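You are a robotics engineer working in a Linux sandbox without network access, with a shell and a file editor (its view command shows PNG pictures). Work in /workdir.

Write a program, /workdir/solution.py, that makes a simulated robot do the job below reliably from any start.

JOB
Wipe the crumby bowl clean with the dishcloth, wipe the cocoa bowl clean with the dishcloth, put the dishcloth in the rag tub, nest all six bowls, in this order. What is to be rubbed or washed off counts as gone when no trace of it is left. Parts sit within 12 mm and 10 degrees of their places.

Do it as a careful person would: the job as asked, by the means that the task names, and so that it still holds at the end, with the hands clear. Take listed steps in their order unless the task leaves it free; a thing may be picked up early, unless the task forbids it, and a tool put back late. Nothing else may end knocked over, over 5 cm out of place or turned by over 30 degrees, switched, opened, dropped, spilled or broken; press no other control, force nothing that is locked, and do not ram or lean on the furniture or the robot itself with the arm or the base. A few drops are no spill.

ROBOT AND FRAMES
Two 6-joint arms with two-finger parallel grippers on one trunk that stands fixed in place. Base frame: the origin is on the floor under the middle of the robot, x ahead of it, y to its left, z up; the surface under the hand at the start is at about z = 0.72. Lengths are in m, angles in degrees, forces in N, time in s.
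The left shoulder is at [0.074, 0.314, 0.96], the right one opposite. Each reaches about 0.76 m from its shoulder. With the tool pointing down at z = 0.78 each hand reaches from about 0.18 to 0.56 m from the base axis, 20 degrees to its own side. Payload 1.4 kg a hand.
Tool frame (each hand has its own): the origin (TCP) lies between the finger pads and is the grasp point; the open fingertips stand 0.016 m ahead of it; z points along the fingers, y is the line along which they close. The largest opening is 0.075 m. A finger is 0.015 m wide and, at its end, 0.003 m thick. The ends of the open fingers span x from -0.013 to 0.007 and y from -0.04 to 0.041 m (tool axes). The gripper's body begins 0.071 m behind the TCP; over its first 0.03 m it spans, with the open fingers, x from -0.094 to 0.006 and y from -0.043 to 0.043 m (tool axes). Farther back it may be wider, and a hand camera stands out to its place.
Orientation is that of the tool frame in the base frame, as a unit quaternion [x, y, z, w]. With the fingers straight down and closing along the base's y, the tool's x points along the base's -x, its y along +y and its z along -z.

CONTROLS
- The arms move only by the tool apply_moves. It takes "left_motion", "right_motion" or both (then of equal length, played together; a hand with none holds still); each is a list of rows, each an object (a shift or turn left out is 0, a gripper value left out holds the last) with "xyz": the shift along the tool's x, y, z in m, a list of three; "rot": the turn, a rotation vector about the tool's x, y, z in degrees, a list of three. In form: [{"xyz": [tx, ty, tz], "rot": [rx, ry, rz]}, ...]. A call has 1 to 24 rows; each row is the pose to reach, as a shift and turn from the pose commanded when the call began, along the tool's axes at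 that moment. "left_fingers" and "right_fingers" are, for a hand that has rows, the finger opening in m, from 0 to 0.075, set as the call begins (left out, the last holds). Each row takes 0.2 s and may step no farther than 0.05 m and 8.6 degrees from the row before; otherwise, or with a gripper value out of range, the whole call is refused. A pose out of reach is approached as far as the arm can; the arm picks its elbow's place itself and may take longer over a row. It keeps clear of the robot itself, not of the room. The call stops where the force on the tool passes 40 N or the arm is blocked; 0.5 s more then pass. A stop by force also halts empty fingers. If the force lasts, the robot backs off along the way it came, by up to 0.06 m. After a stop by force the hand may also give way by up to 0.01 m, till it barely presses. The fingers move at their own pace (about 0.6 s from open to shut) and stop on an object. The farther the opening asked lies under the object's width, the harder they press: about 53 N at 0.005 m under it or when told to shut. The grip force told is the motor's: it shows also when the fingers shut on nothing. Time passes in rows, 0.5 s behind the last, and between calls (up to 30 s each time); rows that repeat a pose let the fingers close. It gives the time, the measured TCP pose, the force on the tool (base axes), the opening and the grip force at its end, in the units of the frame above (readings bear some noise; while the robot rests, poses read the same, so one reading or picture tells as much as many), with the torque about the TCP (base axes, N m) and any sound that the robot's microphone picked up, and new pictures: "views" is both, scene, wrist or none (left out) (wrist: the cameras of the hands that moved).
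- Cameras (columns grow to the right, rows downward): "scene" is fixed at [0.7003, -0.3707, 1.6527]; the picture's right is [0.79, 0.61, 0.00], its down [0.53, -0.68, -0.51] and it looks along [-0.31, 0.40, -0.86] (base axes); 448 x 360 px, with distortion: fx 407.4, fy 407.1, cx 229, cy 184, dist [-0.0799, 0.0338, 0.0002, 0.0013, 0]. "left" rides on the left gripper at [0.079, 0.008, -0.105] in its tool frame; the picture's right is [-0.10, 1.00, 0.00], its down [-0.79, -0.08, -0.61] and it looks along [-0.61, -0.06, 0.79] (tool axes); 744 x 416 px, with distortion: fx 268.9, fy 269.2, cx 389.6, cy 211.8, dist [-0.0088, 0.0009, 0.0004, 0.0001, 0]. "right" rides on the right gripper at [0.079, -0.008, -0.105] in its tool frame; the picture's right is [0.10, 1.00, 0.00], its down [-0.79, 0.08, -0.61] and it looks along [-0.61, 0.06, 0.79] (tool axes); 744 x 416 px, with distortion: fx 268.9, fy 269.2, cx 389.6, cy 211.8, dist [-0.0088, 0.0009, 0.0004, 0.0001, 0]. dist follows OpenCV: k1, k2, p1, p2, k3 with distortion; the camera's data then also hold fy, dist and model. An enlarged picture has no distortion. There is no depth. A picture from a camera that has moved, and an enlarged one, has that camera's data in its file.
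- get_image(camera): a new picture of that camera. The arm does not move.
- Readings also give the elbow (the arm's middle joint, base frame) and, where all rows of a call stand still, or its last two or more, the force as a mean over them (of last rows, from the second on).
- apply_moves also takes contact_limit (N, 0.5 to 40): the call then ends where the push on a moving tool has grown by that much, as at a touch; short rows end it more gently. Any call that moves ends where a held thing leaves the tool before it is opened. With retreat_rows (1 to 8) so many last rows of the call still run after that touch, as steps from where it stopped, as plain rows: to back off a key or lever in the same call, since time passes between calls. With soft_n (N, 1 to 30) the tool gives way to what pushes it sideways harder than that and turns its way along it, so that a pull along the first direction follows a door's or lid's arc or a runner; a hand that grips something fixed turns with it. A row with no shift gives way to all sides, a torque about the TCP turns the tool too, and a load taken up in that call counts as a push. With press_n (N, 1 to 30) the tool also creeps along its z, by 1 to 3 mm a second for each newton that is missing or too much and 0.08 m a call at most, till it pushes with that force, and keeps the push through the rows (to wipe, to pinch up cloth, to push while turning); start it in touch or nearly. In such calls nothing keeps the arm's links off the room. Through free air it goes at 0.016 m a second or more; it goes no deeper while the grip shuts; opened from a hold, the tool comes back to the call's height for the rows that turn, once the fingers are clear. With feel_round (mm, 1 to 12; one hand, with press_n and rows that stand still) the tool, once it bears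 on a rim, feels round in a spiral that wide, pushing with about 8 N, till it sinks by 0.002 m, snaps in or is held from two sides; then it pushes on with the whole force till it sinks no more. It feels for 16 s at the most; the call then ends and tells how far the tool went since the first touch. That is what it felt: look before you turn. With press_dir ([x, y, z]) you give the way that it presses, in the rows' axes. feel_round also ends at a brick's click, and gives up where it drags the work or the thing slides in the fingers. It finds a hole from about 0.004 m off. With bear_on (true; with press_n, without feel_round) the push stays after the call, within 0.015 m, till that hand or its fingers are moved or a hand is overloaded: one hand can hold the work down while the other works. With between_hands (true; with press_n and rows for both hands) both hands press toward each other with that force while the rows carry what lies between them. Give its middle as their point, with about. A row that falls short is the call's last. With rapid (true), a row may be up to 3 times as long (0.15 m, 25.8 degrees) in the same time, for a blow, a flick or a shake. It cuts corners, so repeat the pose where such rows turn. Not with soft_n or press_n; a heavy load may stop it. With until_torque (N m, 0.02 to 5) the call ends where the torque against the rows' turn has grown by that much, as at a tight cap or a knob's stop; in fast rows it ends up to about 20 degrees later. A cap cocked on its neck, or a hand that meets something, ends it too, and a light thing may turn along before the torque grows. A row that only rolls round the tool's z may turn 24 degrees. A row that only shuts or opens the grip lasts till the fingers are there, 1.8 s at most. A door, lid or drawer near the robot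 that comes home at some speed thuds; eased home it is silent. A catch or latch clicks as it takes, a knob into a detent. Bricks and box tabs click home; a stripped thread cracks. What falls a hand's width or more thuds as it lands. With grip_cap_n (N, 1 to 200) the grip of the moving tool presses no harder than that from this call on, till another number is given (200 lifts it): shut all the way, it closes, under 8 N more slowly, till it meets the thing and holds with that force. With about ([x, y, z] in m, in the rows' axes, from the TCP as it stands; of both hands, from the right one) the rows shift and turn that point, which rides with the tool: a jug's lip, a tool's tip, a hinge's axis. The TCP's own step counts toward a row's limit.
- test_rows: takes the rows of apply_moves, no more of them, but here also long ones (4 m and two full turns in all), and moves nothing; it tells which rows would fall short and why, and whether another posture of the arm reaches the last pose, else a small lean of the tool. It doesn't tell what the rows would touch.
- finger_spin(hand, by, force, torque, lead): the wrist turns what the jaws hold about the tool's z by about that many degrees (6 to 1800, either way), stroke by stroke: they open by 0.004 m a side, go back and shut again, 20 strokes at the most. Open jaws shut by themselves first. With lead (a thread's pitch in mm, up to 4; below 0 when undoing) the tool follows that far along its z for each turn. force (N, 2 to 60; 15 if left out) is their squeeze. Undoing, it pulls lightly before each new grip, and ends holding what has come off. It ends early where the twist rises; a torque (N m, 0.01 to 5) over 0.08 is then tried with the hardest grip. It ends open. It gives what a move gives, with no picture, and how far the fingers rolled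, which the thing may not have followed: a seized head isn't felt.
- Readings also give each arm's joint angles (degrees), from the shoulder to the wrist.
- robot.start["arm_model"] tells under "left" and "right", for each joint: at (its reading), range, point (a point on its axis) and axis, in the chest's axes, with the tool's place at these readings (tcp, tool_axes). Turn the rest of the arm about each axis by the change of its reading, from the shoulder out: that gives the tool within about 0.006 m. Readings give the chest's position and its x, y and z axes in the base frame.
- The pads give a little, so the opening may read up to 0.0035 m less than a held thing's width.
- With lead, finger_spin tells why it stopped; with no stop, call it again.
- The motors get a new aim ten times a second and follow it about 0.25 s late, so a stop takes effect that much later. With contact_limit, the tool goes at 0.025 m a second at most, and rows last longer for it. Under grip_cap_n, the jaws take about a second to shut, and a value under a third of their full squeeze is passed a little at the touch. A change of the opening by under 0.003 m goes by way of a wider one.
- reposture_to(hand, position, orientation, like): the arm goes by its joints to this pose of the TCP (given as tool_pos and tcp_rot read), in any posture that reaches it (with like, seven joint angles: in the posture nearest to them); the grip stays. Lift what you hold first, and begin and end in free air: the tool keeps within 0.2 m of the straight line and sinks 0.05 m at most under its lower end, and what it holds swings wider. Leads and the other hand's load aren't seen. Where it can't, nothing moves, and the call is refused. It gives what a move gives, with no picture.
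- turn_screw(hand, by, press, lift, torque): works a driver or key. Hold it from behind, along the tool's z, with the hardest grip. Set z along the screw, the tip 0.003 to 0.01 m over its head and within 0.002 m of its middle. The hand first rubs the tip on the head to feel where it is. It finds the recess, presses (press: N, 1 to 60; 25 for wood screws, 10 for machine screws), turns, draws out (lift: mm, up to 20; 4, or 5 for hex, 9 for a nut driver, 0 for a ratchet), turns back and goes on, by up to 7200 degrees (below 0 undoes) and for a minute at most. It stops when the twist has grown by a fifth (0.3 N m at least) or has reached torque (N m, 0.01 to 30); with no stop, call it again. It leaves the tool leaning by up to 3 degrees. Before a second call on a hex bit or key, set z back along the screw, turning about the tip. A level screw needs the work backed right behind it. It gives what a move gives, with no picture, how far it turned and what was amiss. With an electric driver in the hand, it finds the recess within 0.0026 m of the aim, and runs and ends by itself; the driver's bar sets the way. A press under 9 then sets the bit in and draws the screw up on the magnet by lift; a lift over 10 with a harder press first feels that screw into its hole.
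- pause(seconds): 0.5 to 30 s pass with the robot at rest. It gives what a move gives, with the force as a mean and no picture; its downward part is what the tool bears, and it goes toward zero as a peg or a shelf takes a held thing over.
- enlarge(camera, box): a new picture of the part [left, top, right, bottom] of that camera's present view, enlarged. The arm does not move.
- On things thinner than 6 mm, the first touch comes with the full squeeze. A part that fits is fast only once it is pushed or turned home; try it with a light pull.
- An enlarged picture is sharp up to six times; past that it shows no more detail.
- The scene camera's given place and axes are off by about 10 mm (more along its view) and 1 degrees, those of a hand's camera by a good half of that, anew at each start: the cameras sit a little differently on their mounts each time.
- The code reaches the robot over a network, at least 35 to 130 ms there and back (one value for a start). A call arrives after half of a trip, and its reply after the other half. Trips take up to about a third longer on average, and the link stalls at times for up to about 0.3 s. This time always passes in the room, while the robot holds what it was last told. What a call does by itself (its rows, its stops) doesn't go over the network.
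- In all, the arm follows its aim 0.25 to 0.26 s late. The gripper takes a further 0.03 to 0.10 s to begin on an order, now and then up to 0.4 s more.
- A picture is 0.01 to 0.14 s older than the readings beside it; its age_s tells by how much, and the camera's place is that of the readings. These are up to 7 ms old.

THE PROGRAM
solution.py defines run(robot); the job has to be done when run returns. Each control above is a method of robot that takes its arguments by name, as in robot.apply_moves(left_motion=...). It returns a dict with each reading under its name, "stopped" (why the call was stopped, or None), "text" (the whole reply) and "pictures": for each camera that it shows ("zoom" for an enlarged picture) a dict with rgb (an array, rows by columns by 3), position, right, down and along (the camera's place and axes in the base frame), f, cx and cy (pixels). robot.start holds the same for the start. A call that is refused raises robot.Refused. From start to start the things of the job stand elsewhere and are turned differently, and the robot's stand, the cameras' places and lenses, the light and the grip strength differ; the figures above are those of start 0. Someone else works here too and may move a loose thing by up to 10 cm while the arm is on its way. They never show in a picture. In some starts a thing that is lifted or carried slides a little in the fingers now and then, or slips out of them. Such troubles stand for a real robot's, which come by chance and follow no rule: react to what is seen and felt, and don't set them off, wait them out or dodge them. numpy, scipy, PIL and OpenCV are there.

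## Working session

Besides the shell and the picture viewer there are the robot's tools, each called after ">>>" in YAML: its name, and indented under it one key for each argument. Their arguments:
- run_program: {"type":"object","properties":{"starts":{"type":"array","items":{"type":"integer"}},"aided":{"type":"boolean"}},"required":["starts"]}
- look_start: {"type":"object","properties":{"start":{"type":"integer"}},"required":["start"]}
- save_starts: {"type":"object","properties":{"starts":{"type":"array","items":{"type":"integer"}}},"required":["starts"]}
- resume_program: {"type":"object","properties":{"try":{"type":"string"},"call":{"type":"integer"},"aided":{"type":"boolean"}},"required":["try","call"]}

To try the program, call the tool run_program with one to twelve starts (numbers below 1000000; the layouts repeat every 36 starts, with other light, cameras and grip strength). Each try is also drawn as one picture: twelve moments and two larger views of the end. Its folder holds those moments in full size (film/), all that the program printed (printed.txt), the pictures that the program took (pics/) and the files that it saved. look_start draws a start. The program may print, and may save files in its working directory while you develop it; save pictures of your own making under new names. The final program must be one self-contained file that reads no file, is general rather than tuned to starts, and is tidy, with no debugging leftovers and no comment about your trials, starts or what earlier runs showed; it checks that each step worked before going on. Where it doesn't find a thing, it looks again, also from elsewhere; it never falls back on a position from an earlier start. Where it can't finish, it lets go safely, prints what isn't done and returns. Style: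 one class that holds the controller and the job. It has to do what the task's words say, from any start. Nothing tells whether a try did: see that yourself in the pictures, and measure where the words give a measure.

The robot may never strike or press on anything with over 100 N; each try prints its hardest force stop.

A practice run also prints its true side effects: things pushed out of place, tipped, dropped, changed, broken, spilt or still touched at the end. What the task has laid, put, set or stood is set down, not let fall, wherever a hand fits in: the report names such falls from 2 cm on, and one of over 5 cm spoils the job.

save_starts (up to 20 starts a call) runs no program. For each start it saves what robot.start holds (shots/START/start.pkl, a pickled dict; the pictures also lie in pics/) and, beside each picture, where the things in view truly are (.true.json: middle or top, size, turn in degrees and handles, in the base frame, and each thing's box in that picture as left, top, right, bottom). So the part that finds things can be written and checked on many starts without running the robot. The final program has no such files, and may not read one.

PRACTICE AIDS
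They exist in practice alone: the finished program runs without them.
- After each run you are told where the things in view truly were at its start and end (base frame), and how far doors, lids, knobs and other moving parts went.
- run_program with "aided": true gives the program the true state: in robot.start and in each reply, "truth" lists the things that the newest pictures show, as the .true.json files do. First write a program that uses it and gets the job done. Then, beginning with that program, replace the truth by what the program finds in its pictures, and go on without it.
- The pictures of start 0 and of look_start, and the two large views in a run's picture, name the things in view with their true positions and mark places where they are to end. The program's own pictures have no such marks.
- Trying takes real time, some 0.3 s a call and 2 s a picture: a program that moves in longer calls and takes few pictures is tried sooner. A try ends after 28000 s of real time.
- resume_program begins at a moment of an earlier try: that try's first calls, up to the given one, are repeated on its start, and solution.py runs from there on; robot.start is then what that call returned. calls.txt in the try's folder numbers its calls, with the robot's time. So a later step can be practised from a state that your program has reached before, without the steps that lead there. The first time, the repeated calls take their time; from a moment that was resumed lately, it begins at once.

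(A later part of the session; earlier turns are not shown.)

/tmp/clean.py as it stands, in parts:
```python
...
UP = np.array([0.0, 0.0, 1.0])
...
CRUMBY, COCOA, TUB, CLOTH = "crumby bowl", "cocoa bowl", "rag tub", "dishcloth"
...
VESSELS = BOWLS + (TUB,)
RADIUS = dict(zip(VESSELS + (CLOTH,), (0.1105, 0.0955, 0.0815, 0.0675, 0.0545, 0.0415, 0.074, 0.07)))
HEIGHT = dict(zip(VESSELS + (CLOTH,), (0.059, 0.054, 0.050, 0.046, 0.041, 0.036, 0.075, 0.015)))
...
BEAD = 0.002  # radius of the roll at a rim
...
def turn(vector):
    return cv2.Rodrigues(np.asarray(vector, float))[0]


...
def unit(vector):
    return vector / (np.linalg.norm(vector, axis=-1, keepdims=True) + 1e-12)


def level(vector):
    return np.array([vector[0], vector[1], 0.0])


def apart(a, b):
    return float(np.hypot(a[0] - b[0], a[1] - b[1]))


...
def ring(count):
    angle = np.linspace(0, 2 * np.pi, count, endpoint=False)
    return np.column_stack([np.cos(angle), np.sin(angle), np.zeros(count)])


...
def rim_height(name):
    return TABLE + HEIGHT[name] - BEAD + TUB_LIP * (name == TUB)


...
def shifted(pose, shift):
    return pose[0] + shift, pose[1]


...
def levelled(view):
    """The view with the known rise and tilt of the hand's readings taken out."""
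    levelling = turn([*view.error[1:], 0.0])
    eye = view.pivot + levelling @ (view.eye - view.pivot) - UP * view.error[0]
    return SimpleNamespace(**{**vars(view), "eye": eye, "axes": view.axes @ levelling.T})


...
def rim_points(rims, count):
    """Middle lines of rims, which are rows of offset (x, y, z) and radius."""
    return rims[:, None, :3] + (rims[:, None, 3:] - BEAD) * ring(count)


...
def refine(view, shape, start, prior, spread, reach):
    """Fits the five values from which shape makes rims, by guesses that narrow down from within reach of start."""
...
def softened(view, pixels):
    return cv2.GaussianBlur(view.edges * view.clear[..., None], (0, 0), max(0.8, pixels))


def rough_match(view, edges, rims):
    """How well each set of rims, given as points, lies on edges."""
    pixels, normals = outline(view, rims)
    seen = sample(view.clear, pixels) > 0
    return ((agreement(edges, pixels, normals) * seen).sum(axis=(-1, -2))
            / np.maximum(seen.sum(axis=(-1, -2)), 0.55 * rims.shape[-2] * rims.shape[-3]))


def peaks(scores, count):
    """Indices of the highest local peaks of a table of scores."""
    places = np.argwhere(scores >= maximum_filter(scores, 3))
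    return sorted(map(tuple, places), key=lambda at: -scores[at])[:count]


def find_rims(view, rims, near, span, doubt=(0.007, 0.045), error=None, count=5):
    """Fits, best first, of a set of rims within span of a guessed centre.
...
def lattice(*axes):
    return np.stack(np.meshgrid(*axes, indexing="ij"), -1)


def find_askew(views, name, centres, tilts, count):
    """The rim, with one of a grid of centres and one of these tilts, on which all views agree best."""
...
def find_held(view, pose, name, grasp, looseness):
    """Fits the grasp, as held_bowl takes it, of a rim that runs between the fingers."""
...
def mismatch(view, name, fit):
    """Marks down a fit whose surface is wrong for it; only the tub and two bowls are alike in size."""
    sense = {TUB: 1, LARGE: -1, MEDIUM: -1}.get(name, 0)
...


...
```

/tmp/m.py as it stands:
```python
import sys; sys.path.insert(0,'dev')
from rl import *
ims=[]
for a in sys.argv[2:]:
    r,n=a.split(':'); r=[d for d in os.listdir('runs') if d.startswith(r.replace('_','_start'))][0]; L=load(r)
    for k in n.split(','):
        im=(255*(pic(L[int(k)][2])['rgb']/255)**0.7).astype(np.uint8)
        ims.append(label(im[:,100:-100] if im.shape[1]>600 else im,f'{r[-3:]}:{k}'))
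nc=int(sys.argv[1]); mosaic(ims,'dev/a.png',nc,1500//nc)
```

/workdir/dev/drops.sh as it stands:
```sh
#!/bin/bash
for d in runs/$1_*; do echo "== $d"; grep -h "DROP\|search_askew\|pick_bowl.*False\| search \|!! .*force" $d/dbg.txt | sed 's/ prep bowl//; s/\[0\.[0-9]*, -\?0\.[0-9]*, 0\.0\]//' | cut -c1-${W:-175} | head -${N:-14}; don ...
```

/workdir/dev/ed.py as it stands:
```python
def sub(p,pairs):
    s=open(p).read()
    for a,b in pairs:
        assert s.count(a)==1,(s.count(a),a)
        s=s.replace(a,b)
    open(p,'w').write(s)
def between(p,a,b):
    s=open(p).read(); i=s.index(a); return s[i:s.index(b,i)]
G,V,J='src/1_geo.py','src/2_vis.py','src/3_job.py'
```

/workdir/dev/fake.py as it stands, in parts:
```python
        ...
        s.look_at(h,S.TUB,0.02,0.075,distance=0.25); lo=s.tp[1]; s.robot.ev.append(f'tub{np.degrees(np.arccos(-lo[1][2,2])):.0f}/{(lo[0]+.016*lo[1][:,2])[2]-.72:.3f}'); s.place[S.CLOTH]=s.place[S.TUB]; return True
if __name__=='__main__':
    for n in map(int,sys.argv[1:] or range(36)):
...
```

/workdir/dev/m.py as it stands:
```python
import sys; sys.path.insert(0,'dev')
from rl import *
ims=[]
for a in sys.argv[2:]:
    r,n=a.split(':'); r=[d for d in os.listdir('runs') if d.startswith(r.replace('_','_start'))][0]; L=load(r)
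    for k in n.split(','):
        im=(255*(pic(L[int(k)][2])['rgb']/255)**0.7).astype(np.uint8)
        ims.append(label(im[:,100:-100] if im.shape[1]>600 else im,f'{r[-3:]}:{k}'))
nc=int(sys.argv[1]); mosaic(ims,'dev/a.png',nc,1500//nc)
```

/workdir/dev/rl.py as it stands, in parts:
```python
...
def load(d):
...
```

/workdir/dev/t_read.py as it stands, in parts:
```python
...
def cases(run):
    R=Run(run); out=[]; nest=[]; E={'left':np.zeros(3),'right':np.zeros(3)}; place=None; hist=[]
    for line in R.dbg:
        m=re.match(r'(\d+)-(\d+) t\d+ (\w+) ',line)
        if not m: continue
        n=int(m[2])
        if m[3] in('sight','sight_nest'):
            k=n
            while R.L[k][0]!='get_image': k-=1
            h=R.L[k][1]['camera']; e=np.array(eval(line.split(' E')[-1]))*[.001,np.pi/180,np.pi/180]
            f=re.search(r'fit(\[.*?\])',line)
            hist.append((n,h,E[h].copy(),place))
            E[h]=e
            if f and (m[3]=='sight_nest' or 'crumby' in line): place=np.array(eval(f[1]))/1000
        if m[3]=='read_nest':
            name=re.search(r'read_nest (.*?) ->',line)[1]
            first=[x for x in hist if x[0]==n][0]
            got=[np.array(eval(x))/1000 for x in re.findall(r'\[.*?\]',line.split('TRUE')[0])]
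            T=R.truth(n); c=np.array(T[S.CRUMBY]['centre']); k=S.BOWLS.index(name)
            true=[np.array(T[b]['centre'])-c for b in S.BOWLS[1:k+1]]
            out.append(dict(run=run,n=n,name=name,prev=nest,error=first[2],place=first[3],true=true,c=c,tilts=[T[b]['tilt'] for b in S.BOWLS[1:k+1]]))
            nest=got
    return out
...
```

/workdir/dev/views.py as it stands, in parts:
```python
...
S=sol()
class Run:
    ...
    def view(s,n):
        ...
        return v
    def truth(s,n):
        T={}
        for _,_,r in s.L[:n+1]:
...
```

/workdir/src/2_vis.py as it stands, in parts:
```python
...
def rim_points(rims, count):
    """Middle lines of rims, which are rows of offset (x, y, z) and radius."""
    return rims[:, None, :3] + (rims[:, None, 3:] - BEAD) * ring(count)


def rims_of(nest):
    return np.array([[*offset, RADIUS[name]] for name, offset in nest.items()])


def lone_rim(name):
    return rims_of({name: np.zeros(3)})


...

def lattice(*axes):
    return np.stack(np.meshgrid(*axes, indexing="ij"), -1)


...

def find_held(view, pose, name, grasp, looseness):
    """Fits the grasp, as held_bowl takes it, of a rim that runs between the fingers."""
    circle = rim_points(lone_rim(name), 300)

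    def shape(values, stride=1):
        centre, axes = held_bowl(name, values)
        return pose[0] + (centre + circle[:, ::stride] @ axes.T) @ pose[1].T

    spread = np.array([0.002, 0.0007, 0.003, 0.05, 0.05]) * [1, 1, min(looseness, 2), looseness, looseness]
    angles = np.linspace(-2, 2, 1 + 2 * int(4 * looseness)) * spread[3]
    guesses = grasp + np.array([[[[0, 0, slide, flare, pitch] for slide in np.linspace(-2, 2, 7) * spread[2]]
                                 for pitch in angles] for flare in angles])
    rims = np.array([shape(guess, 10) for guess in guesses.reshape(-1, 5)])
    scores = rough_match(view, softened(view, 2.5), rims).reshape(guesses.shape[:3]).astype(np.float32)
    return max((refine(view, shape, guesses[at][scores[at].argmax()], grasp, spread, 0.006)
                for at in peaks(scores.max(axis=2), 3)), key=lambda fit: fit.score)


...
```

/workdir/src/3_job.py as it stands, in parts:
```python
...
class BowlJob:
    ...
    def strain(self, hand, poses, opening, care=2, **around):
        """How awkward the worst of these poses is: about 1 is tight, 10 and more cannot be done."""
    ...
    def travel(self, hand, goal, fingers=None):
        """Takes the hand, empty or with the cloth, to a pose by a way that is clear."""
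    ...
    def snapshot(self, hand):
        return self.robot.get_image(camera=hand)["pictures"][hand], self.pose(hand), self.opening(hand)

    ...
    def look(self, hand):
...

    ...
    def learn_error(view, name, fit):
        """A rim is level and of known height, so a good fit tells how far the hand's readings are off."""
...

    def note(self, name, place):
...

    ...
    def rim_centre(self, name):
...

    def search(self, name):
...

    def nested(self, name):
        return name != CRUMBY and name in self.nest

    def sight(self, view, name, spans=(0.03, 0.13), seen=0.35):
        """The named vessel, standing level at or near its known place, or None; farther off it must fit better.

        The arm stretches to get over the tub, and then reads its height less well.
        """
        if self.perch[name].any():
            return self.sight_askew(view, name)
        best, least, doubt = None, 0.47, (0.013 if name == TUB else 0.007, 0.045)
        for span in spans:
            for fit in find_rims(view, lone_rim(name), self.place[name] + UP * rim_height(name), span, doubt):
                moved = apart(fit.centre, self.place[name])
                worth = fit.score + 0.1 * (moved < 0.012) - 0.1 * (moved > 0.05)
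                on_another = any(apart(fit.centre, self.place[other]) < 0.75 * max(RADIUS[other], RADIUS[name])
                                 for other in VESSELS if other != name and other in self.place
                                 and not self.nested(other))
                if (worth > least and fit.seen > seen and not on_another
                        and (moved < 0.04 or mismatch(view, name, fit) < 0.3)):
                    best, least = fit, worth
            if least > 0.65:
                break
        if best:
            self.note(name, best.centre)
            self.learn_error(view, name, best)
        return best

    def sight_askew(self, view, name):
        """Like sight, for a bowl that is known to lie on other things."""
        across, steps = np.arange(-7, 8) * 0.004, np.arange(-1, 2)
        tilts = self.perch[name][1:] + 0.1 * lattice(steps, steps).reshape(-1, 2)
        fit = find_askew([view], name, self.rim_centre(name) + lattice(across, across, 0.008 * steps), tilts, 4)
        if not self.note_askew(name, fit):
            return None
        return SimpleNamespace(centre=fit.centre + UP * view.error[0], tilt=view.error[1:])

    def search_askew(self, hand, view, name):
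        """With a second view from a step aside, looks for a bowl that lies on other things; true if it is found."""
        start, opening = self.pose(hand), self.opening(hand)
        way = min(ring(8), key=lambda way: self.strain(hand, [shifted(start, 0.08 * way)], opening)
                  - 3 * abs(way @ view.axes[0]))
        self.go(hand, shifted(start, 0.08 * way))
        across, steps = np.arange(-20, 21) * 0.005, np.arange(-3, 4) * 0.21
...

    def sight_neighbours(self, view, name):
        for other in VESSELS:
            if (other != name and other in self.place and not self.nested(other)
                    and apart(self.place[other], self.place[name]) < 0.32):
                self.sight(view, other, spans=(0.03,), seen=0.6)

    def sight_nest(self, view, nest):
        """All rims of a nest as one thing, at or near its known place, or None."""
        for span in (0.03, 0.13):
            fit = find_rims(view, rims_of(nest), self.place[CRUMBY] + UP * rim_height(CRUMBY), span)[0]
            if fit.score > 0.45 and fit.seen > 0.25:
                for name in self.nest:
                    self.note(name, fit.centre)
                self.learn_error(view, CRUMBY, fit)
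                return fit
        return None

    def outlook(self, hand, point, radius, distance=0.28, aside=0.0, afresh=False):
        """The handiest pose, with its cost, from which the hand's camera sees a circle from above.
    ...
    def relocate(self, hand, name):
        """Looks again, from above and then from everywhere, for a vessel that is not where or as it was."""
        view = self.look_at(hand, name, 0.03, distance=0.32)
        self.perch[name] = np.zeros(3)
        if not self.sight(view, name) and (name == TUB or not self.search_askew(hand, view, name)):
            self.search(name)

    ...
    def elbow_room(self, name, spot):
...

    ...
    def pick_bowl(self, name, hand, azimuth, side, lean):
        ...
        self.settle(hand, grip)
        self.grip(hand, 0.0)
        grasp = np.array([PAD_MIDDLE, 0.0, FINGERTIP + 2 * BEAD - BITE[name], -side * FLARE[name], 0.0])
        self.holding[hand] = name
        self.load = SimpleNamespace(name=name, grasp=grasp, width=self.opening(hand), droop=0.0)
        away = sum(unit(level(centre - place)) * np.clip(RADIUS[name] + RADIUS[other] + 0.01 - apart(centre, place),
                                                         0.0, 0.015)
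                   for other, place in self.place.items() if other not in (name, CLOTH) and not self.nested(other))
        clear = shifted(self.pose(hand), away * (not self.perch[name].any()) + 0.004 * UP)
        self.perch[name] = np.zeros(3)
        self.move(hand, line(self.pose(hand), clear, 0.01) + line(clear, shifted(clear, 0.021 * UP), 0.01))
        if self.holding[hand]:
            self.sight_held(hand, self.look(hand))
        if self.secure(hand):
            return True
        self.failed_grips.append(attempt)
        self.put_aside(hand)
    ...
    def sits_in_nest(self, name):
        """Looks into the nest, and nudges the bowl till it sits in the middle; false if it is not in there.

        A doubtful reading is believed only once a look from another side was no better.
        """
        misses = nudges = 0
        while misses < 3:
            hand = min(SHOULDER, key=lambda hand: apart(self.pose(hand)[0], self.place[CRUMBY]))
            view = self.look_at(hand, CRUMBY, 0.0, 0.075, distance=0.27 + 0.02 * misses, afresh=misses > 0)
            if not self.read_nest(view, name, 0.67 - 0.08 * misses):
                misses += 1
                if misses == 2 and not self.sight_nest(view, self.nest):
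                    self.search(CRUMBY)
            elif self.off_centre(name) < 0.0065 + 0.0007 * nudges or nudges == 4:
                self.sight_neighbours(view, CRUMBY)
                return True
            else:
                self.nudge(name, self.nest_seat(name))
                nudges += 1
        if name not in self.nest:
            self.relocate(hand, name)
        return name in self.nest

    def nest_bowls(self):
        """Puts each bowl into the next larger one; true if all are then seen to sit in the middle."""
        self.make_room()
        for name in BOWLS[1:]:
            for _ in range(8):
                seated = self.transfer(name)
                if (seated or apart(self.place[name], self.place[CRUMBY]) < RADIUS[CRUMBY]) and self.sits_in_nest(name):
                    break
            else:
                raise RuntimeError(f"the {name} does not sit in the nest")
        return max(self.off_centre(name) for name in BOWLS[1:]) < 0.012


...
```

View /workdir/dev/a.png

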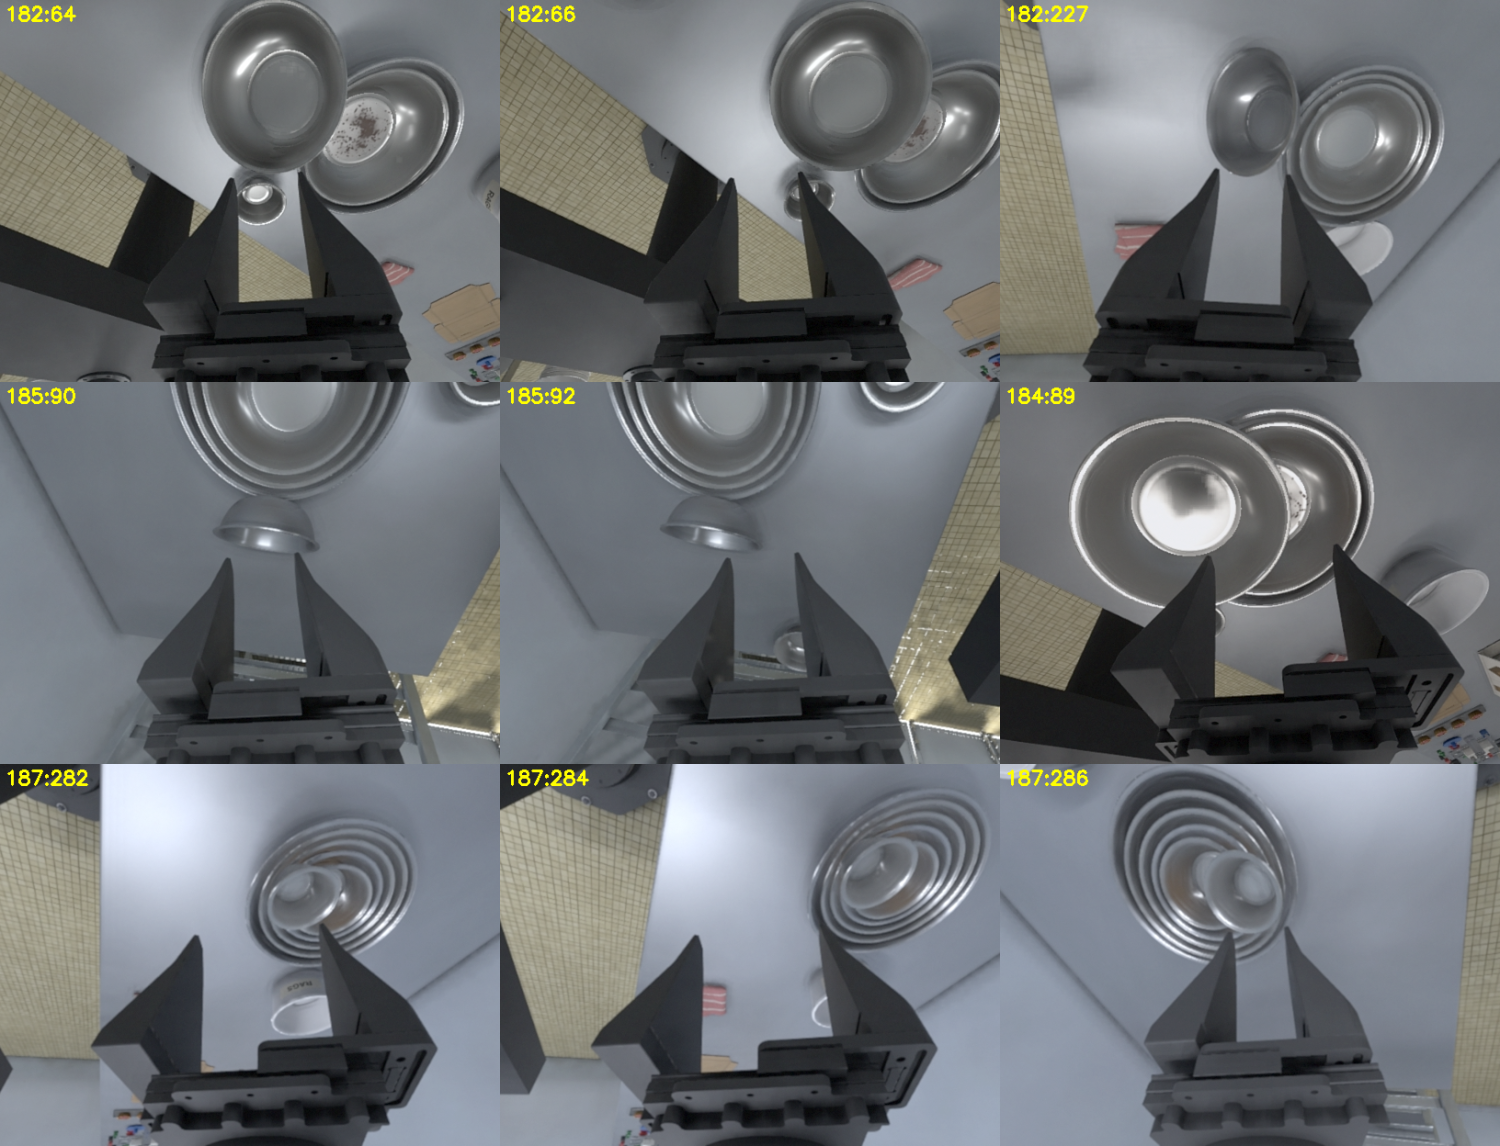

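```bash
cd /workdir && awk -F'[- ]' '$1>=282 && $1<=292' runs/034_start187/dbg.txt | cut -c1-220; awk -F'[- ]' '$1>=86 && $1<=106' runs/034_start187/dbg.txt | cut -c1-170 | grep -v " move .*True"; cat > dev/t_askew.py <<'E'
import sys,re,time; sys.path.insert(0,'dev')
from views import *
from multiprocessing import Pool
def cases(run):
    R=Run(run); out=[]; E={'left':np.zeros(3),'right':np.zeros(3)}; seen=set()
    for line in R.dbg:
        m=re.match(r'(\d+)-(\d+) t\d+ (\w+) ',line)
        if not m: continue
        n=int(m[2])
        if m[3] in('sight','sight_nest'):
            k=n
            while R.L[k][0]!='get_image': k-=1
            E[R.L[k][1]['camera']]=np.array(eval(line.split(' E')[-1]))*[.001,np.pi/180,np.pi/180]
        if m[3]=='search_askew':
            h,name=re.search(r'search_askew (\w+) (.*?) ->',line).groups(); t=R.truth(n)[name]
            key=(name,tuple(np.round(t['centre'],2)),h)
            if key in seen: continue
            seen.add(key); out.append(dict(run=run,n=n,name=name,error=E[h].copy(),t=t))
    return out
def one(c):
    R=Run(c['run']); V=[R.view(c['n']-2),R.view(c['n'])]; name=c['name']
    for v in V: v.error=c['error']
    t=time.process_time()
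    near=S.level(np.array(c['t']['centre']))+[.02,-.02,S.rim_height(name)]
    across,steps=np.arange(-20,21)*.005,np.arange(-5,6)*.2
    tilts=[x for x in S.lattice(steps,steps).reshape(-1,2) if np.hypot(*x)<1.05]
    S.find_askew(V,name,near+S.lattice(across,across,np.arange(6)*.012),tilts,16)
    out=f"{c['run']} {c['n']} {name} t{c['t']['tilt']} z{c['t']['centre'][2]} cpu{time.process_time()-t:.0f}"
    for f in sorted(S.find_askew.found,key=lambda f:-min(x.score for x in f.fits))[:3]:
        mid=f.centre-S.turn([*f.tilt,0])[:,2]*(S.HEIGHT[name]/2-S.BEAD); d=f.fits[1].state-f.fits[0].state; b=S.unit(V[1].eye-V[0].eye)
        out+=f"\n   #{[id(x) for x in S.find_askew.found].index(id(f))} err{np.round((mid-c['t']['centre'])*1000)} tilt{np.degrees(np.hypot(*f.tilt)):.0f} rough{f.rough:.2f} s{np.round([x.score for x in f.fits],2)} along{d[:3]@b*1000:.0f} across{np.cross(d[:3],b)[2]*1000:.0f} dz{d[2]*1000:.0f} dt{np.degrees(np.hypot(*d[3:])):.0f} S{f.score:.2f}"
    return out
if __name__=='__main__':
    C=[c for r in sorted(os.listdir('runs')) if r[:3] in sys.argv[1:] for c in cases(r)]
    with Pool(2) as p: print('\n'.join(p.map(one,C,chunksize=1)))
E
OMP_NUM_THREADS=1 python dev/t_askew.py 034
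```

```text
282-282 t415 sight tiny prep bowl -> None  E-1,-1.7,1.3
282-283 t416 move left -> True err[-2.9, 0.3, 2.2] z0.9378 w0.0747 
282-284 t416 search_askew left tiny prep bowl -> True perch[52.6, 0.8, 6.4] at[0.522, 0.129, 0.0] TRUE[0.515, 0.136, 0.791] t9 [0.08, 0.25, 0.23, -0.18, 0.3, 0.64, 0.35, 0.65, 0.25, -0.33, -0.16, 0.27]
284-284 t416 plan_grip tiny prep bowl -> (left, 2.880, 1, 0.332) 
284-285 t424 move left -> True err[-0.9, 1.5, 0.4] z0.915 w0.032 
286-286 t424 sight_askew tiny prep bowl -> view perch[49.2, 3.5, 6.4] at[0.517, 0.136, 0.0] TRUE[0.515, 0.136, 0.791] t9 [0.62, 0.59, 0.0]
286-286 t424 sight tiny prep bowl -> view err[2.3, 0.1, -4.5] E-1,-1.7,1.3
286-287 t425 move left -> True err[-2.3, 2.7, -0.9] z0.8451 w0.032 
288-288 t425 sight_askew tiny prep bowl -> view perch[57.0, 0.8, 0.7] at[0.535, 0.11, 0.0] TRUE[0.515, 0.136, 0.791] t9 [0.55, 0.54, 0.56, 0.56]
288-288 t425 sight tiny prep bowl -> view err[19.7, -25.9, 3.3] E-1,-1.7,1.3
288-289 t427 move left -> True err[1.5, -2.2, 5.5] z0.9161 w0.032 
284-289 t427 pick_bowl tiny prep bowl left 2.880 1 0.332 -> False 
284-289 t427 transfer tiny prep bowl -> False 
289-290 t428 move left -> True err[-2.9, -0.2, -4.4] z0.8965 w0.0749 
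291-291 t428 read_nest tiny prep bowl 0.670 -> False [-2, 3] [-4, 5] [-5, 5] [-1, 3] TRUE [0.575, 0.121] [0, 6, -1]t0 [-2, 7, -1]t0 [-2, 8, -1]t0 [2, 5, -1]t0
291-293 t440 move left -> True err[2.7, -2.2, -2.6] z0.9181 w0.0749 
289-300 t455 sits_in_nest tiny prep bowl -> False [-2, 3] [-4, 5] [-5, 5] [-1, 3] TRUE [0.575, 0.121] [0, 6, -1]t0 [-2, 7, -1]t0 [-2, 8, -1]t0 [2, 5, -1]t0
86-86 t123 plan_grip large prep bowl -> (left, 2.094, 1, 0.506) 
89-89 t132 sight_askew large prep bowl -> view perch[37.8, 0.3, 1.7] at[0.537, 0.162, 0.0] TRUE[0.473, 0.273, 0.771] t40 [0.49, 0.82, 0.83]
89-89 t132 sight large prep bowl -> view err[63.7, -111.4, 11.6] E-0,-1.8,2.0
91-91 t133 sight_askew large prep bowl -> view perch[24.9, 0.5, 2.0] at[0.535, 0.156, 0.0] TRUE[0.473, 0.273, 0.771] t40 [0.51, 0.68, 0.7, 0.66]
91-91 t133 sight large prep bowl -> view err[61.8, -117.0, -1.2] E-0,-1.8,2.0
95-96 t139 move left -> False err[-1.4, 1.0, -19.8] z0.8145 w0.0124 
97-97 t139 sight_held left -> None p[-6.6, -0.4, 5.2] a[-34.4, 1.6] w0.0124 F55.7
86-97 t139 pick_bowl large prep bowl left 2.094 1 0.506 -> True 
97-98 t142 move left -> False err[-11.6, 1.0, -20.0] z0.8388 w0.0107 
97-98 t142 carry left -> False 
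99-99 t142 sight_held left -> None p[-6.6, -0.4, 5.2] a[-34.4, 1.6] w0.0107 F55.7
98-99 t142 secure left -> False 
99-101 t146 carry left -> True 
105 !! stopped in row 4 (left hand): the force on the tool passed its limit at 40 N (the readings are from after the stop); the commanded pose is now the measured one
104-105 t152 move left -> False err[39.5, -24.8, 71.4] z0.8505 w0.0102 
106-107 t156 move left -> False err[49.3, -32.2, 20.2] z0.8562 w0.0091 
102-117 t176 set_down left -> None TRUE [0.575, 0.121] [2, 3, -1]t0
101-117 t176 stand left -> None 
99-117 t176 put_aside left -> None 
86-117 t176 transfer large prep bowl -> False 
034_start182 66 large prep bowl t39 z0.771 cpu6
   #4 err[  44. -116.   22.] tilt1 rough0.33 s[0.82 0.77] along15 across1 dz1 dt1 S0.60
   #2 err[  43. -114.   24.] tilt1 rough0.34 s[0.77 0.77] along10 across0 dz-3 dt1 S0.69
   #0 err[  2. -12.  -1.] tilt35 rough0.36 s[0.67 0.67] along1 across1 dz1 dt3 S0.66
034_start182 229 medium prep bowl t54 z0.769 cpu5
   #1 err[99. 13. 34.] tilt4 rough0.40 s[0.95 0.78] along13 across0 dz-0 dt1 S0.65
   #2 err[101.  13.  33.] tilt5 rough0.40 s[0.95 0.76] along10 across-0 dz-2 dt2 S0.69
   #0 err[93. 18. 40.] tilt10 rough0.42 s[0.76 0.68] along15 across3 dz8 dt2 S0.47
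034_start182 283 medium prep bowl t0 z0.743 cpu6
   #1 err[-2. 11.  1.] tilt18 rough0.39 s[0.92 0.89] along0 across-1 dz5 dt9 S0.84
   #0 err[-2. 10. -2.] tilt21 rough0.39 s[0.92 0.88] along0 across1 dz10 dt12 S0.78
   #2 err[-1. 10. -1.] tilt34 rough0.39 s[0.92 0.43] along-11 across-3 dz10 dt18 S0.12
034_start183 151 small prep bowl t7 z0.795 cpu6
   #1 err[ 5.  7. -2.] tilt7 rough0.37 s[0.76 0.74] along1 across3 dz1 dt2 S0.73
   #3 err[ 10.  -4. -17.] tilt10 rough0.36 s[0.57 0.58] along-11 across2 dz-10 dt2 S0.45
   #6 err[ 53. -88.  -6.] tilt37 rough0.35 s[0.44 0.33] along3 across2 dz-3 dt4 S0.31
034_start185 92 medium prep bowl t51 z0.767 cpu5
   #0 err[ -40. -131.   50.] tilt27 rough0.39 s[0.86 0.83] along4 across-4 dz-13 dt8 S0.70
   #1 err[ -35. -135.   13.] tilt34 rough0.39 s[0.78 0.89] along7 across-15 dz6 dt17 S0.43
   #3 err[ -44. -131.   50.] tilt33 rough0.37 s[0.77 0.87] along12 across-9 dz-1 dt9 S0.57
034_start185 172 medium prep bowl t51 z0.767 cpu6
   #10 err[  0.  -8. -12.] tilt60 rough0.26 s[0.6 0.6] along-12 across-6 dz8 dt9 S0.40
   #12 err[-10. -13.  -1.] tilt60 rough0.25 s[0.61 0.58] along-11 across-7 dz6 dt9 S0.41
   #13 err[-20. -19.  12.] tilt60 rough0.25 s[0.54 0.56] along-11 across-4 dz-4 dt8 S0.40
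034_start186 174 small prep bowl t8 z0.795 cpu5
   #0 err[-5. -9.  1.] tilt7 rough0.39 s[0.76 0.73] along0 across-4 dz2 dt3 S0.71
   #6 err[  4. -33. -40.] tilt7 rough0.34 s[0.46 0.57] along-5 across-3 dz10 dt10 S0.34
   #14 err[ 38. -55. -17.] tilt20 rough0.26 s[0.46 0.37] along11 across9 dz15 dt4 S0.13
034_start187 86 large prep bowl t40 z0.771 cpu6
   #0 err[  78. -104.   24.] tilt1 rough0.40 s[0.84 1.02] along14 across0 dz2 dt0 S0.70
   #1 err[ 78. -97.  28.] tilt7 rough0.40 s[0.68 0.73] along14 across1 dz-2 dt4 S0.53
   #2 err[  89. -106.   20.] tilt10 rough0.38 s[0.6  0.76] along-11 across4 dz21 dt8 S0.28
034_start187 225 small prep bowl t7 z0.794 cpu6
   #1 err[ 0. -4. -0.] tilt6 rough0.38 s[0.76 0.7 ] along-2 across-3 dz-4 dt1 S0.68
   #0 err[-0. -3.  1.] tilt7 rough0.39 s[0.77 0.7 ] along0 across-3 dz-2 dt1 S0.69
   #6 err[  1. -10.  18.] tilt62 rough0.36 s[0.75 0.56] along3 across3 dz20 dt7 S0.34
034_start187 284 tiny prep bowl t9 z0.791 cpu5
   #1 err[ 106. -115.  -48.] tilt45 rough0.42 s[0.68 0.71] along2 across0 dz-2 dt14 S0.59
   #0 err[108. -33.   9.] tilt36 rough0.46 s[0.78 0.49] along9 across8 dz-5 dt14 S0.27
   #12 err[ 93. -31.  13.] tilt37 rough0.41 s[0.76 0.49] along-1 across-0 dz-3 dt12 S0.42
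```

```bash
cd /workdir && grep -h "sight_askew" runs/034_start18[36]/dbg.txt | cut -c1-170; grep -h "sight_askew tiny" runs/034_start187/dbg.txt | cut -c1-170; python dev/m.py 2 034_187:288,304 034_183:155 034_186:178
```

```text
154-154 t216 sight_askew small prep bowl -> view perch[55.2, 6.0, 3.4] at[0.488, 0.054, 0.0] TRUE[0.484, 0.054, 0.795] t7 [0.87, 0.23]
156-156 t218 sight_askew small prep bowl -> view perch[55.3, 7.5, 4.5] at[0.487, 0.051, 0.0] TRUE[0.484, 0.054, 0.795] t7 [0.61, 0.79, 0.79, 0.41]
176-176 t246 sight_askew small prep bowl -> view perch[53.7, 5.7, 3.2] at[0.527, 0.034, 0.0] TRUE[0.53, 0.045, 0.795] t8 [0.83, 0.57, 0.1]
178-178 t247 sight_askew small prep bowl -> view perch[54.6, 6.1, 4.6] at[0.528, 0.035, 0.0] TRUE[0.53, 0.045, 0.795] t8 [0.74, 0.75, 0.54, 0.62]
286-286 t424 sight_askew tiny prep bowl -> view perch[49.2, 3.5, 6.4] at[0.517, 0.136, 0.0] TRUE[0.515, 0.136, 0.791] t9 [0.62, 0.59, 0.0]
288-288 t425 sight_askew tiny prep bowl -> view perch[57.0, 0.8, 0.7] at[0.535, 0.11, 0.0] TRUE[0.515, 0.136, 0.791] t9 [0.55, 0.54, 0.56, 0.56]
302-302 t462 sight_askew tiny prep bowl -> view perch[47.0, 3.4, 5.4] at[0.519, 0.137, 0.0] TRUE[0.515, 0.136, 0.791] t9 [0.63, 0.58, 0.05]
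304-304 t464 sight_askew tiny prep bowl -> view perch[56.5, -1.1, 0.6] at[0.533, 0.11, 0.0] TRUE[0.515, 0.136, 0.791] t9 [0.53, 0.66, 0.51, 0.53]
318-318 t500 sight_askew tiny prep bowl -> view perch[48.0, 3.8, 6.7] at[0.519, 0.136, 0.0] TRUE[0.515, 0.136, 0.791] t9 [0.62, 0.6, 0.03]
320-320 t501 sight_askew tiny prep bowl -> view perch[58.3, -2.1, -0.9] at[0.534, 0.11, 0.0] TRUE[0.515, 0.136, 0.791] t9 [0.67, 0.53, 0.54, 0.52]
334-334 t539 sight_askew tiny prep bowl -> view perch[46.2, 3.6, 6.6] at[0.519, 0.136, 0.0] TRUE[0.515, 0.136, 0.791] t9 [0.58, 0.54, 0.57, 0.04]
336-336 t540 sight_askew tiny prep bowl -> view perch[54.5, -0.2, -1.0] at[0.538, 0.111, 0.0] TRUE[0.515, 0.136, 0.791] t9 [0.51, 0.58, 0.5, 0.07]
350-350 t578 sight_askew tiny prep bowl -> view perch[44.2, 3.8, 5.2] at[0.52, 0.136, 0.0] TRUE[0.515, 0.136, 0.791] t9 [0.65, 0.6, 0.03, 0.03]
352-352 t579 sight_askew tiny prep bowl -> view perch[54.8, -0.9, -0.2] at[0.535, 0.109, 0.0] TRUE[0.515, 0.136, 0.791] t9 [0.66, 0.53]
366-366 t614 sight_askew tiny prep bowl -> view perch[51.4, 1.3, 3.3] at[0.522, 0.132, 0.0] TRUE[0.515, 0.136, 0.791] t9 [0.66, 0.57, 0.13, 0.18]
368-368 t615 sight_askew tiny prep bowl -> view perch[64.1, 1.9, -2.3] at[0.546, 0.143, 0.0] TRUE[0.515, 0.136, 0.791] t9 [0.55, 0.65, 0.46]Traceback (most recent call last):
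  File "/workdir/dev/m.py", line 7, in <module>
    im=(255*(pic(L[int(k)][2])['rgb']/255)**0.7).astype(np.uint8)
             ~~~^^^^^^^^^^^^^^
  File "/workdir/dev/rl.py", line 21, in pic
    c=c or next(iter(r['pictures'])); p=r['pictures'][c]; return dict(p,rgb=cv2.imread(p['file'])[...,::-1].copy())
           ~~~~^^^^^^^^^^^^^^^^^^^^^
StopIteration
```

View /workdir/dev/a.png

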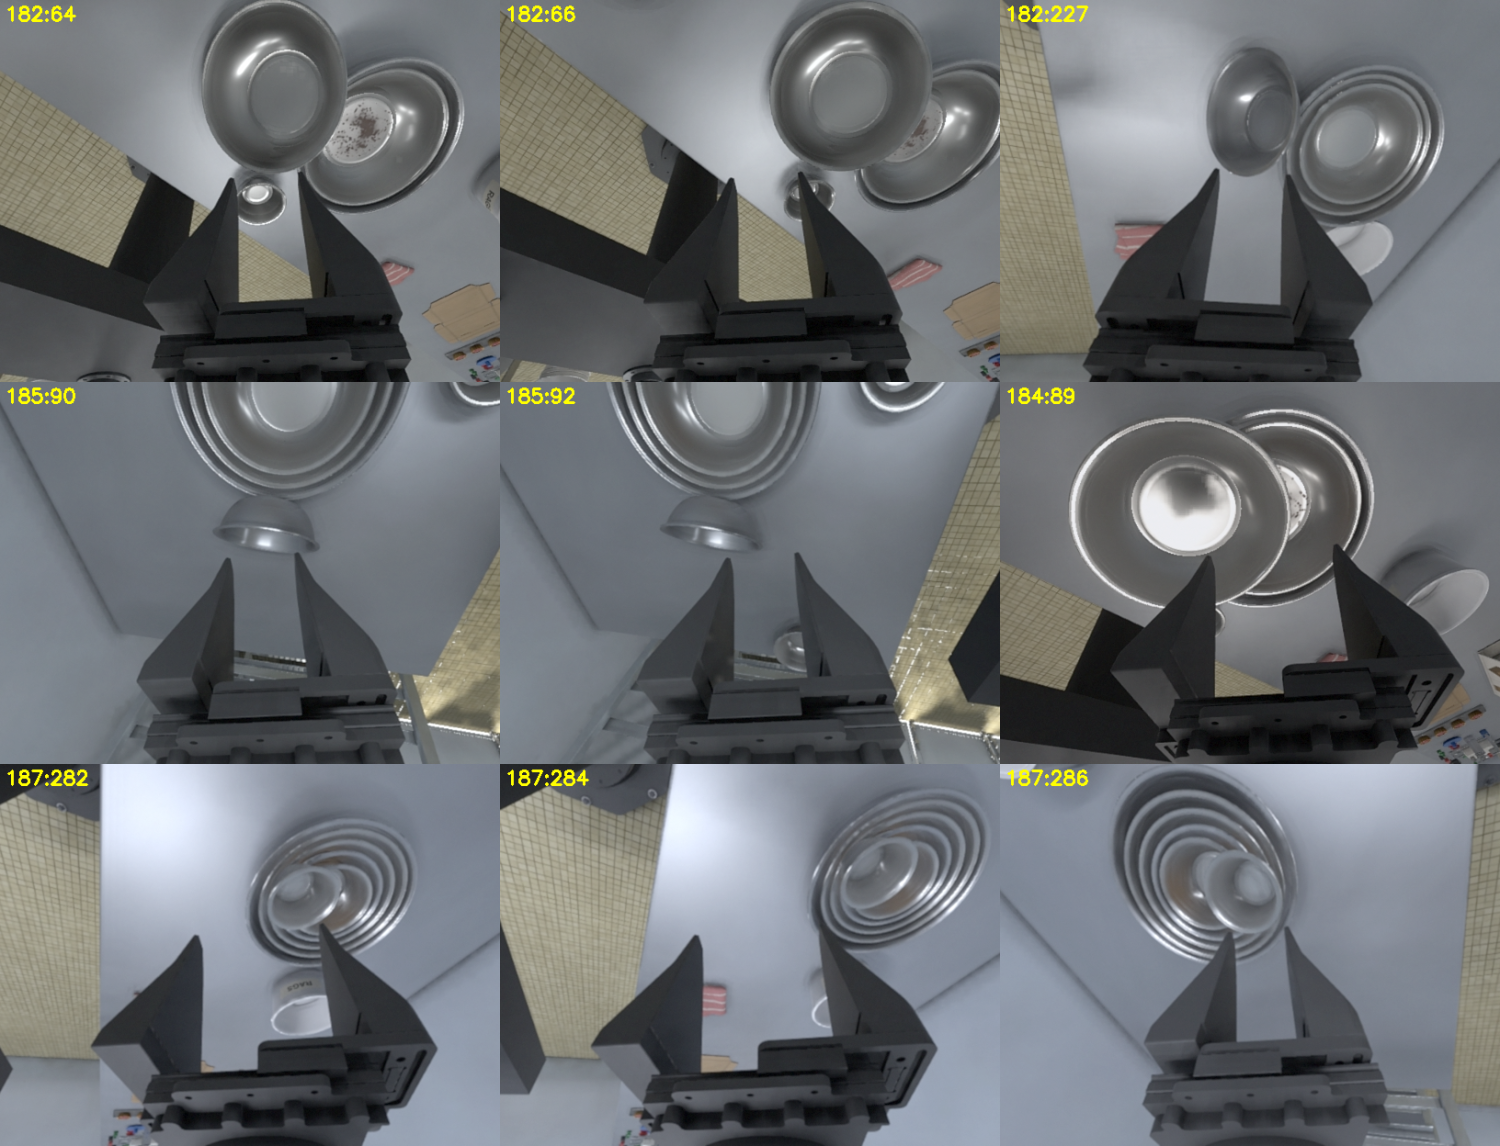

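```bash
cd /workdir && python dev/m.py 3 034_187:288,368 034_183:156
```

```text
(no output)
```

View /workdir/dev/a.png

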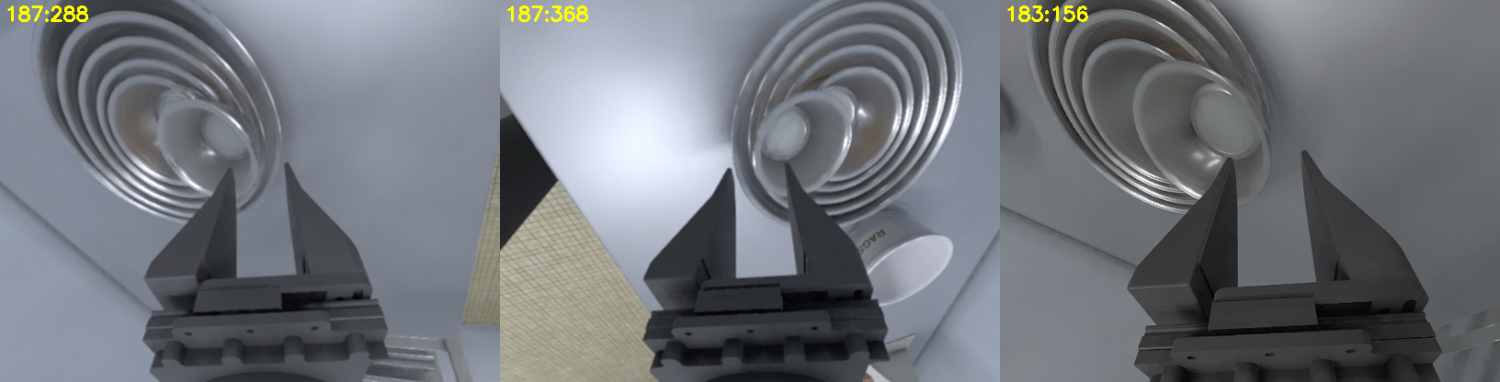

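```bash
cd /workdir && PYTHONPATH=dev python - <<'E'
from ed import *
s=open(V).read()
a=s.index("def lattice("); b=s.index("def find_held(view")
new='''def find_askew(views, name, near):
    """The rim, raised and tipped as it lies on other things, that two views from different places agree on best.

    A rim of another size fits each of them alone, but not at the same place.
    """
    views, across, steps = [levelled(view) for view in views], np.arange(-20, 21) * 0.005, np.arange(-5, 6) * 0.2
    centres = near + np.stack(np.meshgrid(across, across, np.arange(6) * 0.012, indexing="ij"), -1)
    edges = [softened(view, 0.003 * view.f[0] / np.linalg.norm(near - view.eye)) for view in views]
    spread, leeway, found = np.array([0.02, 0.02, 0.008, 0.1, 0.1]), np.array([0.007, 0.007, 0.006, 0.1, 0.1]), []

    def shape(values, count=300):
        return values[:3] + rim_points(lone_rim(name, values[3:]), count)

    for least, most in ((0.0, 0.3), (0.3, 0.7), (0.7, 1.05)):
        tilts = [tilt for tilt in product(steps, steps) if least <= np.hypot(*tilt) < most]
        first, second = (np.float32([rough_match(view, soft, centres[..., None, None, :] + shape((0, 0, 0, *tilt), 24))
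                                     for tilt in tilts]) for view, soft in zip(views, edges))
        scores = np.minimum(first, maximum_filter(second, (1, 3, 3, 1)))
        for at in peaks(scores.max(axis=0), 14):
            state, fits = np.r_[centres[at], tilts[scores[(..., *at)].argmax()]], []
            for view in (*views, views[0]):
                fits = fits[-1:] + [refine(view, shape, state, state, spread, 0.009)]
                state = fits[-1].state
            discord = (((fits[0].state - state) / leeway) ** 2).sum()
            found.append(SimpleNamespace(state=(fits[0].state + state) / 2, fits=fits, rough=scores.max(axis=0)[at],
                                         score=min(fit.score for fit in fits) - 0.1 * discord))
    find_askew.found = found
    return max(found, key=lambda fit: fit.score)


'''
open(V,'w').write(s[:a]+new+s[b:])
sub(V,[('''    """Middle lines of rims, which are rows of offset (x, y, z) and radius."""
    return rims[:, None, :3] + (rims[:, None, 3:] - BEAD) * ring(count)
''','''    """Middle lines of rims, which are rows of offset (x, y, z), radius and their common tilt."""
    return rims[:, None, :3] + (rims[:, None, 3:4] - BEAD) * (ring(count) @ turn([*rims[0, 4:], 0.0]).T)
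'''),
('''def rims_of(nest):
    return np.array([[*offset, RADIUS[name]] for''','''def rims_of(nest, tilt=(0.0, 0.0)):
    return np.array([[*offset, RADIUS[name], *tilt] for'''),
('''def lone_rim(name):
    return rims_of({name: np.zeros(3)})''','''def lone_rim(name, tilt=(0.0, 0.0)):
    return rims_of({name: np.zeros(3)}, tilt)''')])
s=open(J).read()
a=s.index("    def sight(self, view"); b=s.index("    def sight_neighbours(")
new='''    def sight(self, view, name, spans=(0.03, 0.13), seen=0.35):
        """The named vessel at or near its known place, or None; farther off it must fit better.

        The arm stretches to get over the tub, and then reads its height less well.
        A bowl that lies among the rims of others is looked for only close by.
        """
        best, least, doubt = None, 0.47, (0.013 if name == TUB else 0.007, 0.045)
        near, perched = self.rim_centre(name), self.perched(name)
        for span in (0.008, 0.025) if perched else spans:
            for fit in find_rims(view, lone_rim(name, self.perch[name][1:]), near, span, doubt):
                moved = apart(fit.centre, near)
                worth = fit.score + 0.1 * (moved < 0.012) - 0.1 * (moved > 0.05)
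                on_another = any(apart(fit.centre, self.place[other]) < 0.75 * max(RADIUS[other], RADIUS[name])
                                 for other in VESSELS if other != name and other in self.place
                                 and not self.nested(other))
                if (worth > least and fit.seen > seen and (perched or not on_another)
                        and (moved < 0.04 or mismatch(view, name, fit) < 0.3)):
                    best, least = fit, worth
            if least > 0.65:
                break
        if best:
            self.note(name, best.centre)
        if best and not perched:
            self.learn_error(view, name, best)
        return best

    def search_askew(self, hand, name):
        """Looks from two places whether the bowl last gripped has come to lie on other things; true if so."""
        if self.load is None or self.load.name != name:
            return False
        near, opening, views = self.place[name] + UP * rim_height(name), self.opening(hand), []
        middle = self.outlook(hand, near, RADIUS[name] + 0.02, 0.32, afresh=True)[1]
        step = min(0.055 * ring(12), key=lambda step: self.strain(hand, [shifted(middle, step), shifted(middle, -step)],
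                                                                  opening) - 40 * abs(step @ middle[1][:, 1]))
        for side in (1, -1):
            self.travel(hand, shifted(middle, side * step))
            views.append(self.look(hand))
        fit = find_askew(views, name, near)
        if fit.score > 0.5:
            perch = fit.state[2:] - [rim_height(name), 0.0, 0.0]
            self.note(name, fit.state)
            if self.elbow_room(name, fit.state) < 0.01 and (perch[0] > 0.02 or np.hypot(*perch[1:]) > 0.17):
                self.perch[name] = perch
        return self.perched(name)

'''
open(J,'w').write(s[:a]+new+s[b:])
sub(J,[('''    def nested(self, name):''','''    def perched(self, name):
        return self.perch[name].any()

    def nested(self, name):'''),
("(name == TUB or not self.search_askew(hand, view, name))","not self.search_askew(hand, name)"),
("        if self.perch[name].any():\n            return None","        if self.perched(name):\n            return None"),
("away * (not self.perch[name].any())","away * (not self.perched(name))"),
('''                if misses == 2 and not self.sight_nest(view, self.nest):''','''                if misses == 2 and name not in self.nest and self.search_askew(hand, name):
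                    return False
                if misses == 2 and not self.sight_nest(view, self.nest):'''),
('''                if (seated or apart(self.place[name], self.place[CRUMBY]) < RADIUS[CRUMBY]) and self.sits_in_nest(name):
''','''                fallen_in = not self.perched(name) and apart(self.place[name], self.place[CRUMBY]) < RADIUS[CRUMBY]
                if (seated or fallen_in) and self.sits_in_nest(name):
''')])
s=open('dev/t_askew.py').read()
a=s.index("    across,steps="); b=s.index("    out=f")
s=s[:a]+"    S.find_askew(V,name,near)\n"+s[b:]
s=s.replace("key=lambda f:-min(x.score for x in f.fits))[:3]:","key=lambda f:-f.score)[:3]:\n        f.centre,f.tilt=f.state[:3],f.state[3:]")
open('dev/t_askew.py','w').write(s)
E
OMP_NUM_THREADS=1 python dev/t_askew.py 034
```

```text
034_start182 66 large prep bowl t39 z0.771 cpu6
   #28 err[  2. -12.  -2.] tilt34 rough0.35 s[0.69 0.67] along1 across-1 dz0 dt4 S0.63
   #0 err[  43. -114.   24.] tilt2 rough0.34 s[0.77 0.76] along-10 across-0 dz4 dt1 S0.52
   #1 err[  44. -115.   23.] tilt1 rough0.33 s[0.77 0.78] along-13 across-1 dz2 dt0 S0.43
034_start182 229 medium prep bowl t54 z0.769 cpu6
   #32 err[-3.  9.  3.] tilt56 rough0.36 s[0.6  0.55] along-2 across-1 dz-1 dt5 S0.48
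   #21 err[  1.   8. -10.] tilt50 rough0.30 s[0.54 0.53] along3 across2 dz1 dt5 S0.43
   #16 err[89. 20. 44.] tilt12 rough0.39 s[0.69 0.69] along-9 across2 dz-4 dt5 S0.38
034_start182 283 medium prep bowl t0 z0.743 cpu6
   #0 err[-1. 12.  4.] tilt10 rough0.39 s[0.92 0.95] along-1 across1 dz1 dt5 S0.83
   #16 err[-0. 13.  7.] tilt11 rough0.38 s[0.93 0.95] along-2 across2 dz4 dt5 S0.78
   #14 err[-1. 12.  3.] tilt12 rough0.40 s[0.91 0.96] along-0 across3 dz1 dt8 S0.70
034_start183 151 small prep bowl t7 z0.795 cpu5
   #1 err[ 5.  7. -2.] tilt7 rough0.37 s[0.73 0.75] along-1 across-3 dz-0 dt1 S0.71
   #0 err[ 4.  7. -2.] tilt7 rough0.38 s[0.73 0.75] along-1 across-3 dz-1 dt2 S0.70
   #5 err[ 45. -34. -14.] tilt8 rough0.24 s[0.44 0.47] along-5 across-2 dz4 dt0 S0.34
034_start185 92 medium prep bowl t51 z0.767 cpu5
   #35 err[ -2.  17. -18.] tilt59 rough0.30 s[0.4  0.37] along-0 across4 dz-3 dt1 S0.31
   #36 err[ -1.  16. -16.] tilt59 rough0.30 s[0.37 0.37] along5 across3 dz0 dt1 S0.30
   #37 err[  1.  18. -19.] tilt58 rough0.30 s[0.37 0.36] along2 across5 dz-4 dt1 S0.27
034_start185 172 medium prep bowl t51 z0.767 cpu6
   #14 err[ -39. -129.   24.] tilt30 rough0.33 s[0.34 0.5 ] along-2 across-0 dz2 dt5 S0.25
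   #22 err[  11. -137.  -19.] tilt20 rough0.22 s[0.36 0.35] along8 across-0 dz4 dt2 S0.16
   #34 err[ -38. -129.   23.] tilt30 rough0.31 s[0.34 0.5 ] along-2 across-1 dz3 dt6 S0.16
034_start186 174 small prep bowl t8 z0.795 cpu6
   #1 err[-5. -9.  1.] tilt7 rough0.38 s[0.73 0.76] along0 across5 dz0 dt3 S0.65
   #0 err[-5. -9.  1.] tilt7 rough0.40 s[0.72 0.76] along-1 across4 dz-2 dt3 S0.65
   #10 err[ 46. -83. -18.] tilt25 rough0.19 s[0.34 0.45] along2 across4 dz4 dt2 S0.25
034_start187 86 large prep bowl t40 z0.771 cpu7
   #24 err[-4. -4.  1.] tilt39 rough0.35 s[0.6  0.77] along-3 across-3 dz-3 dt5 S0.45
   #25 err[-4. -5.  1.] tilt39 rough0.35 s[0.59 0.76] along-3 across-3 dz-2 dt5 S0.45
   #37 err[-4. -4.  1.] tilt39 rough0.33 s[0.59 0.77] along-3 across-3 dz-3 dt5 S0.45
034_start187 225 small prep bowl t7 z0.794 cpu6
   #1 err[-0. -3.  1.] tilt7 rough0.38 s[0.7  0.77] along-0 across3 dz2 dt1 S0.67
   #0 err[-0. -3.  1.] tilt7 rough0.39 s[0.7  0.77] along-1 across3 dz2 dt1 S0.66
   #14 err[  6. -11.  28.] tilt27 rough0.35 s[0.45 0.44] along-4 across5 dz5 dt2 S0.27
034_start187 284 tiny prep bowl t9 z0.791 cpu6
   #1 err[ 2. -5.  4.] tilt8 rough0.36 s[0.8  0.65] along-0 across-0 dz-2 dt1 S0.63
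   #0 err[ 2. -5.  5.] tilt8 rough0.36 s[0.79 0.65] along-1 across-0 dz-3 dt1 S0.62
   #31 err[115. -43. -27.] tilt32 rough0.41 s[0.43 0.49] along-1 across2 dz0 dt4 S0.36
```

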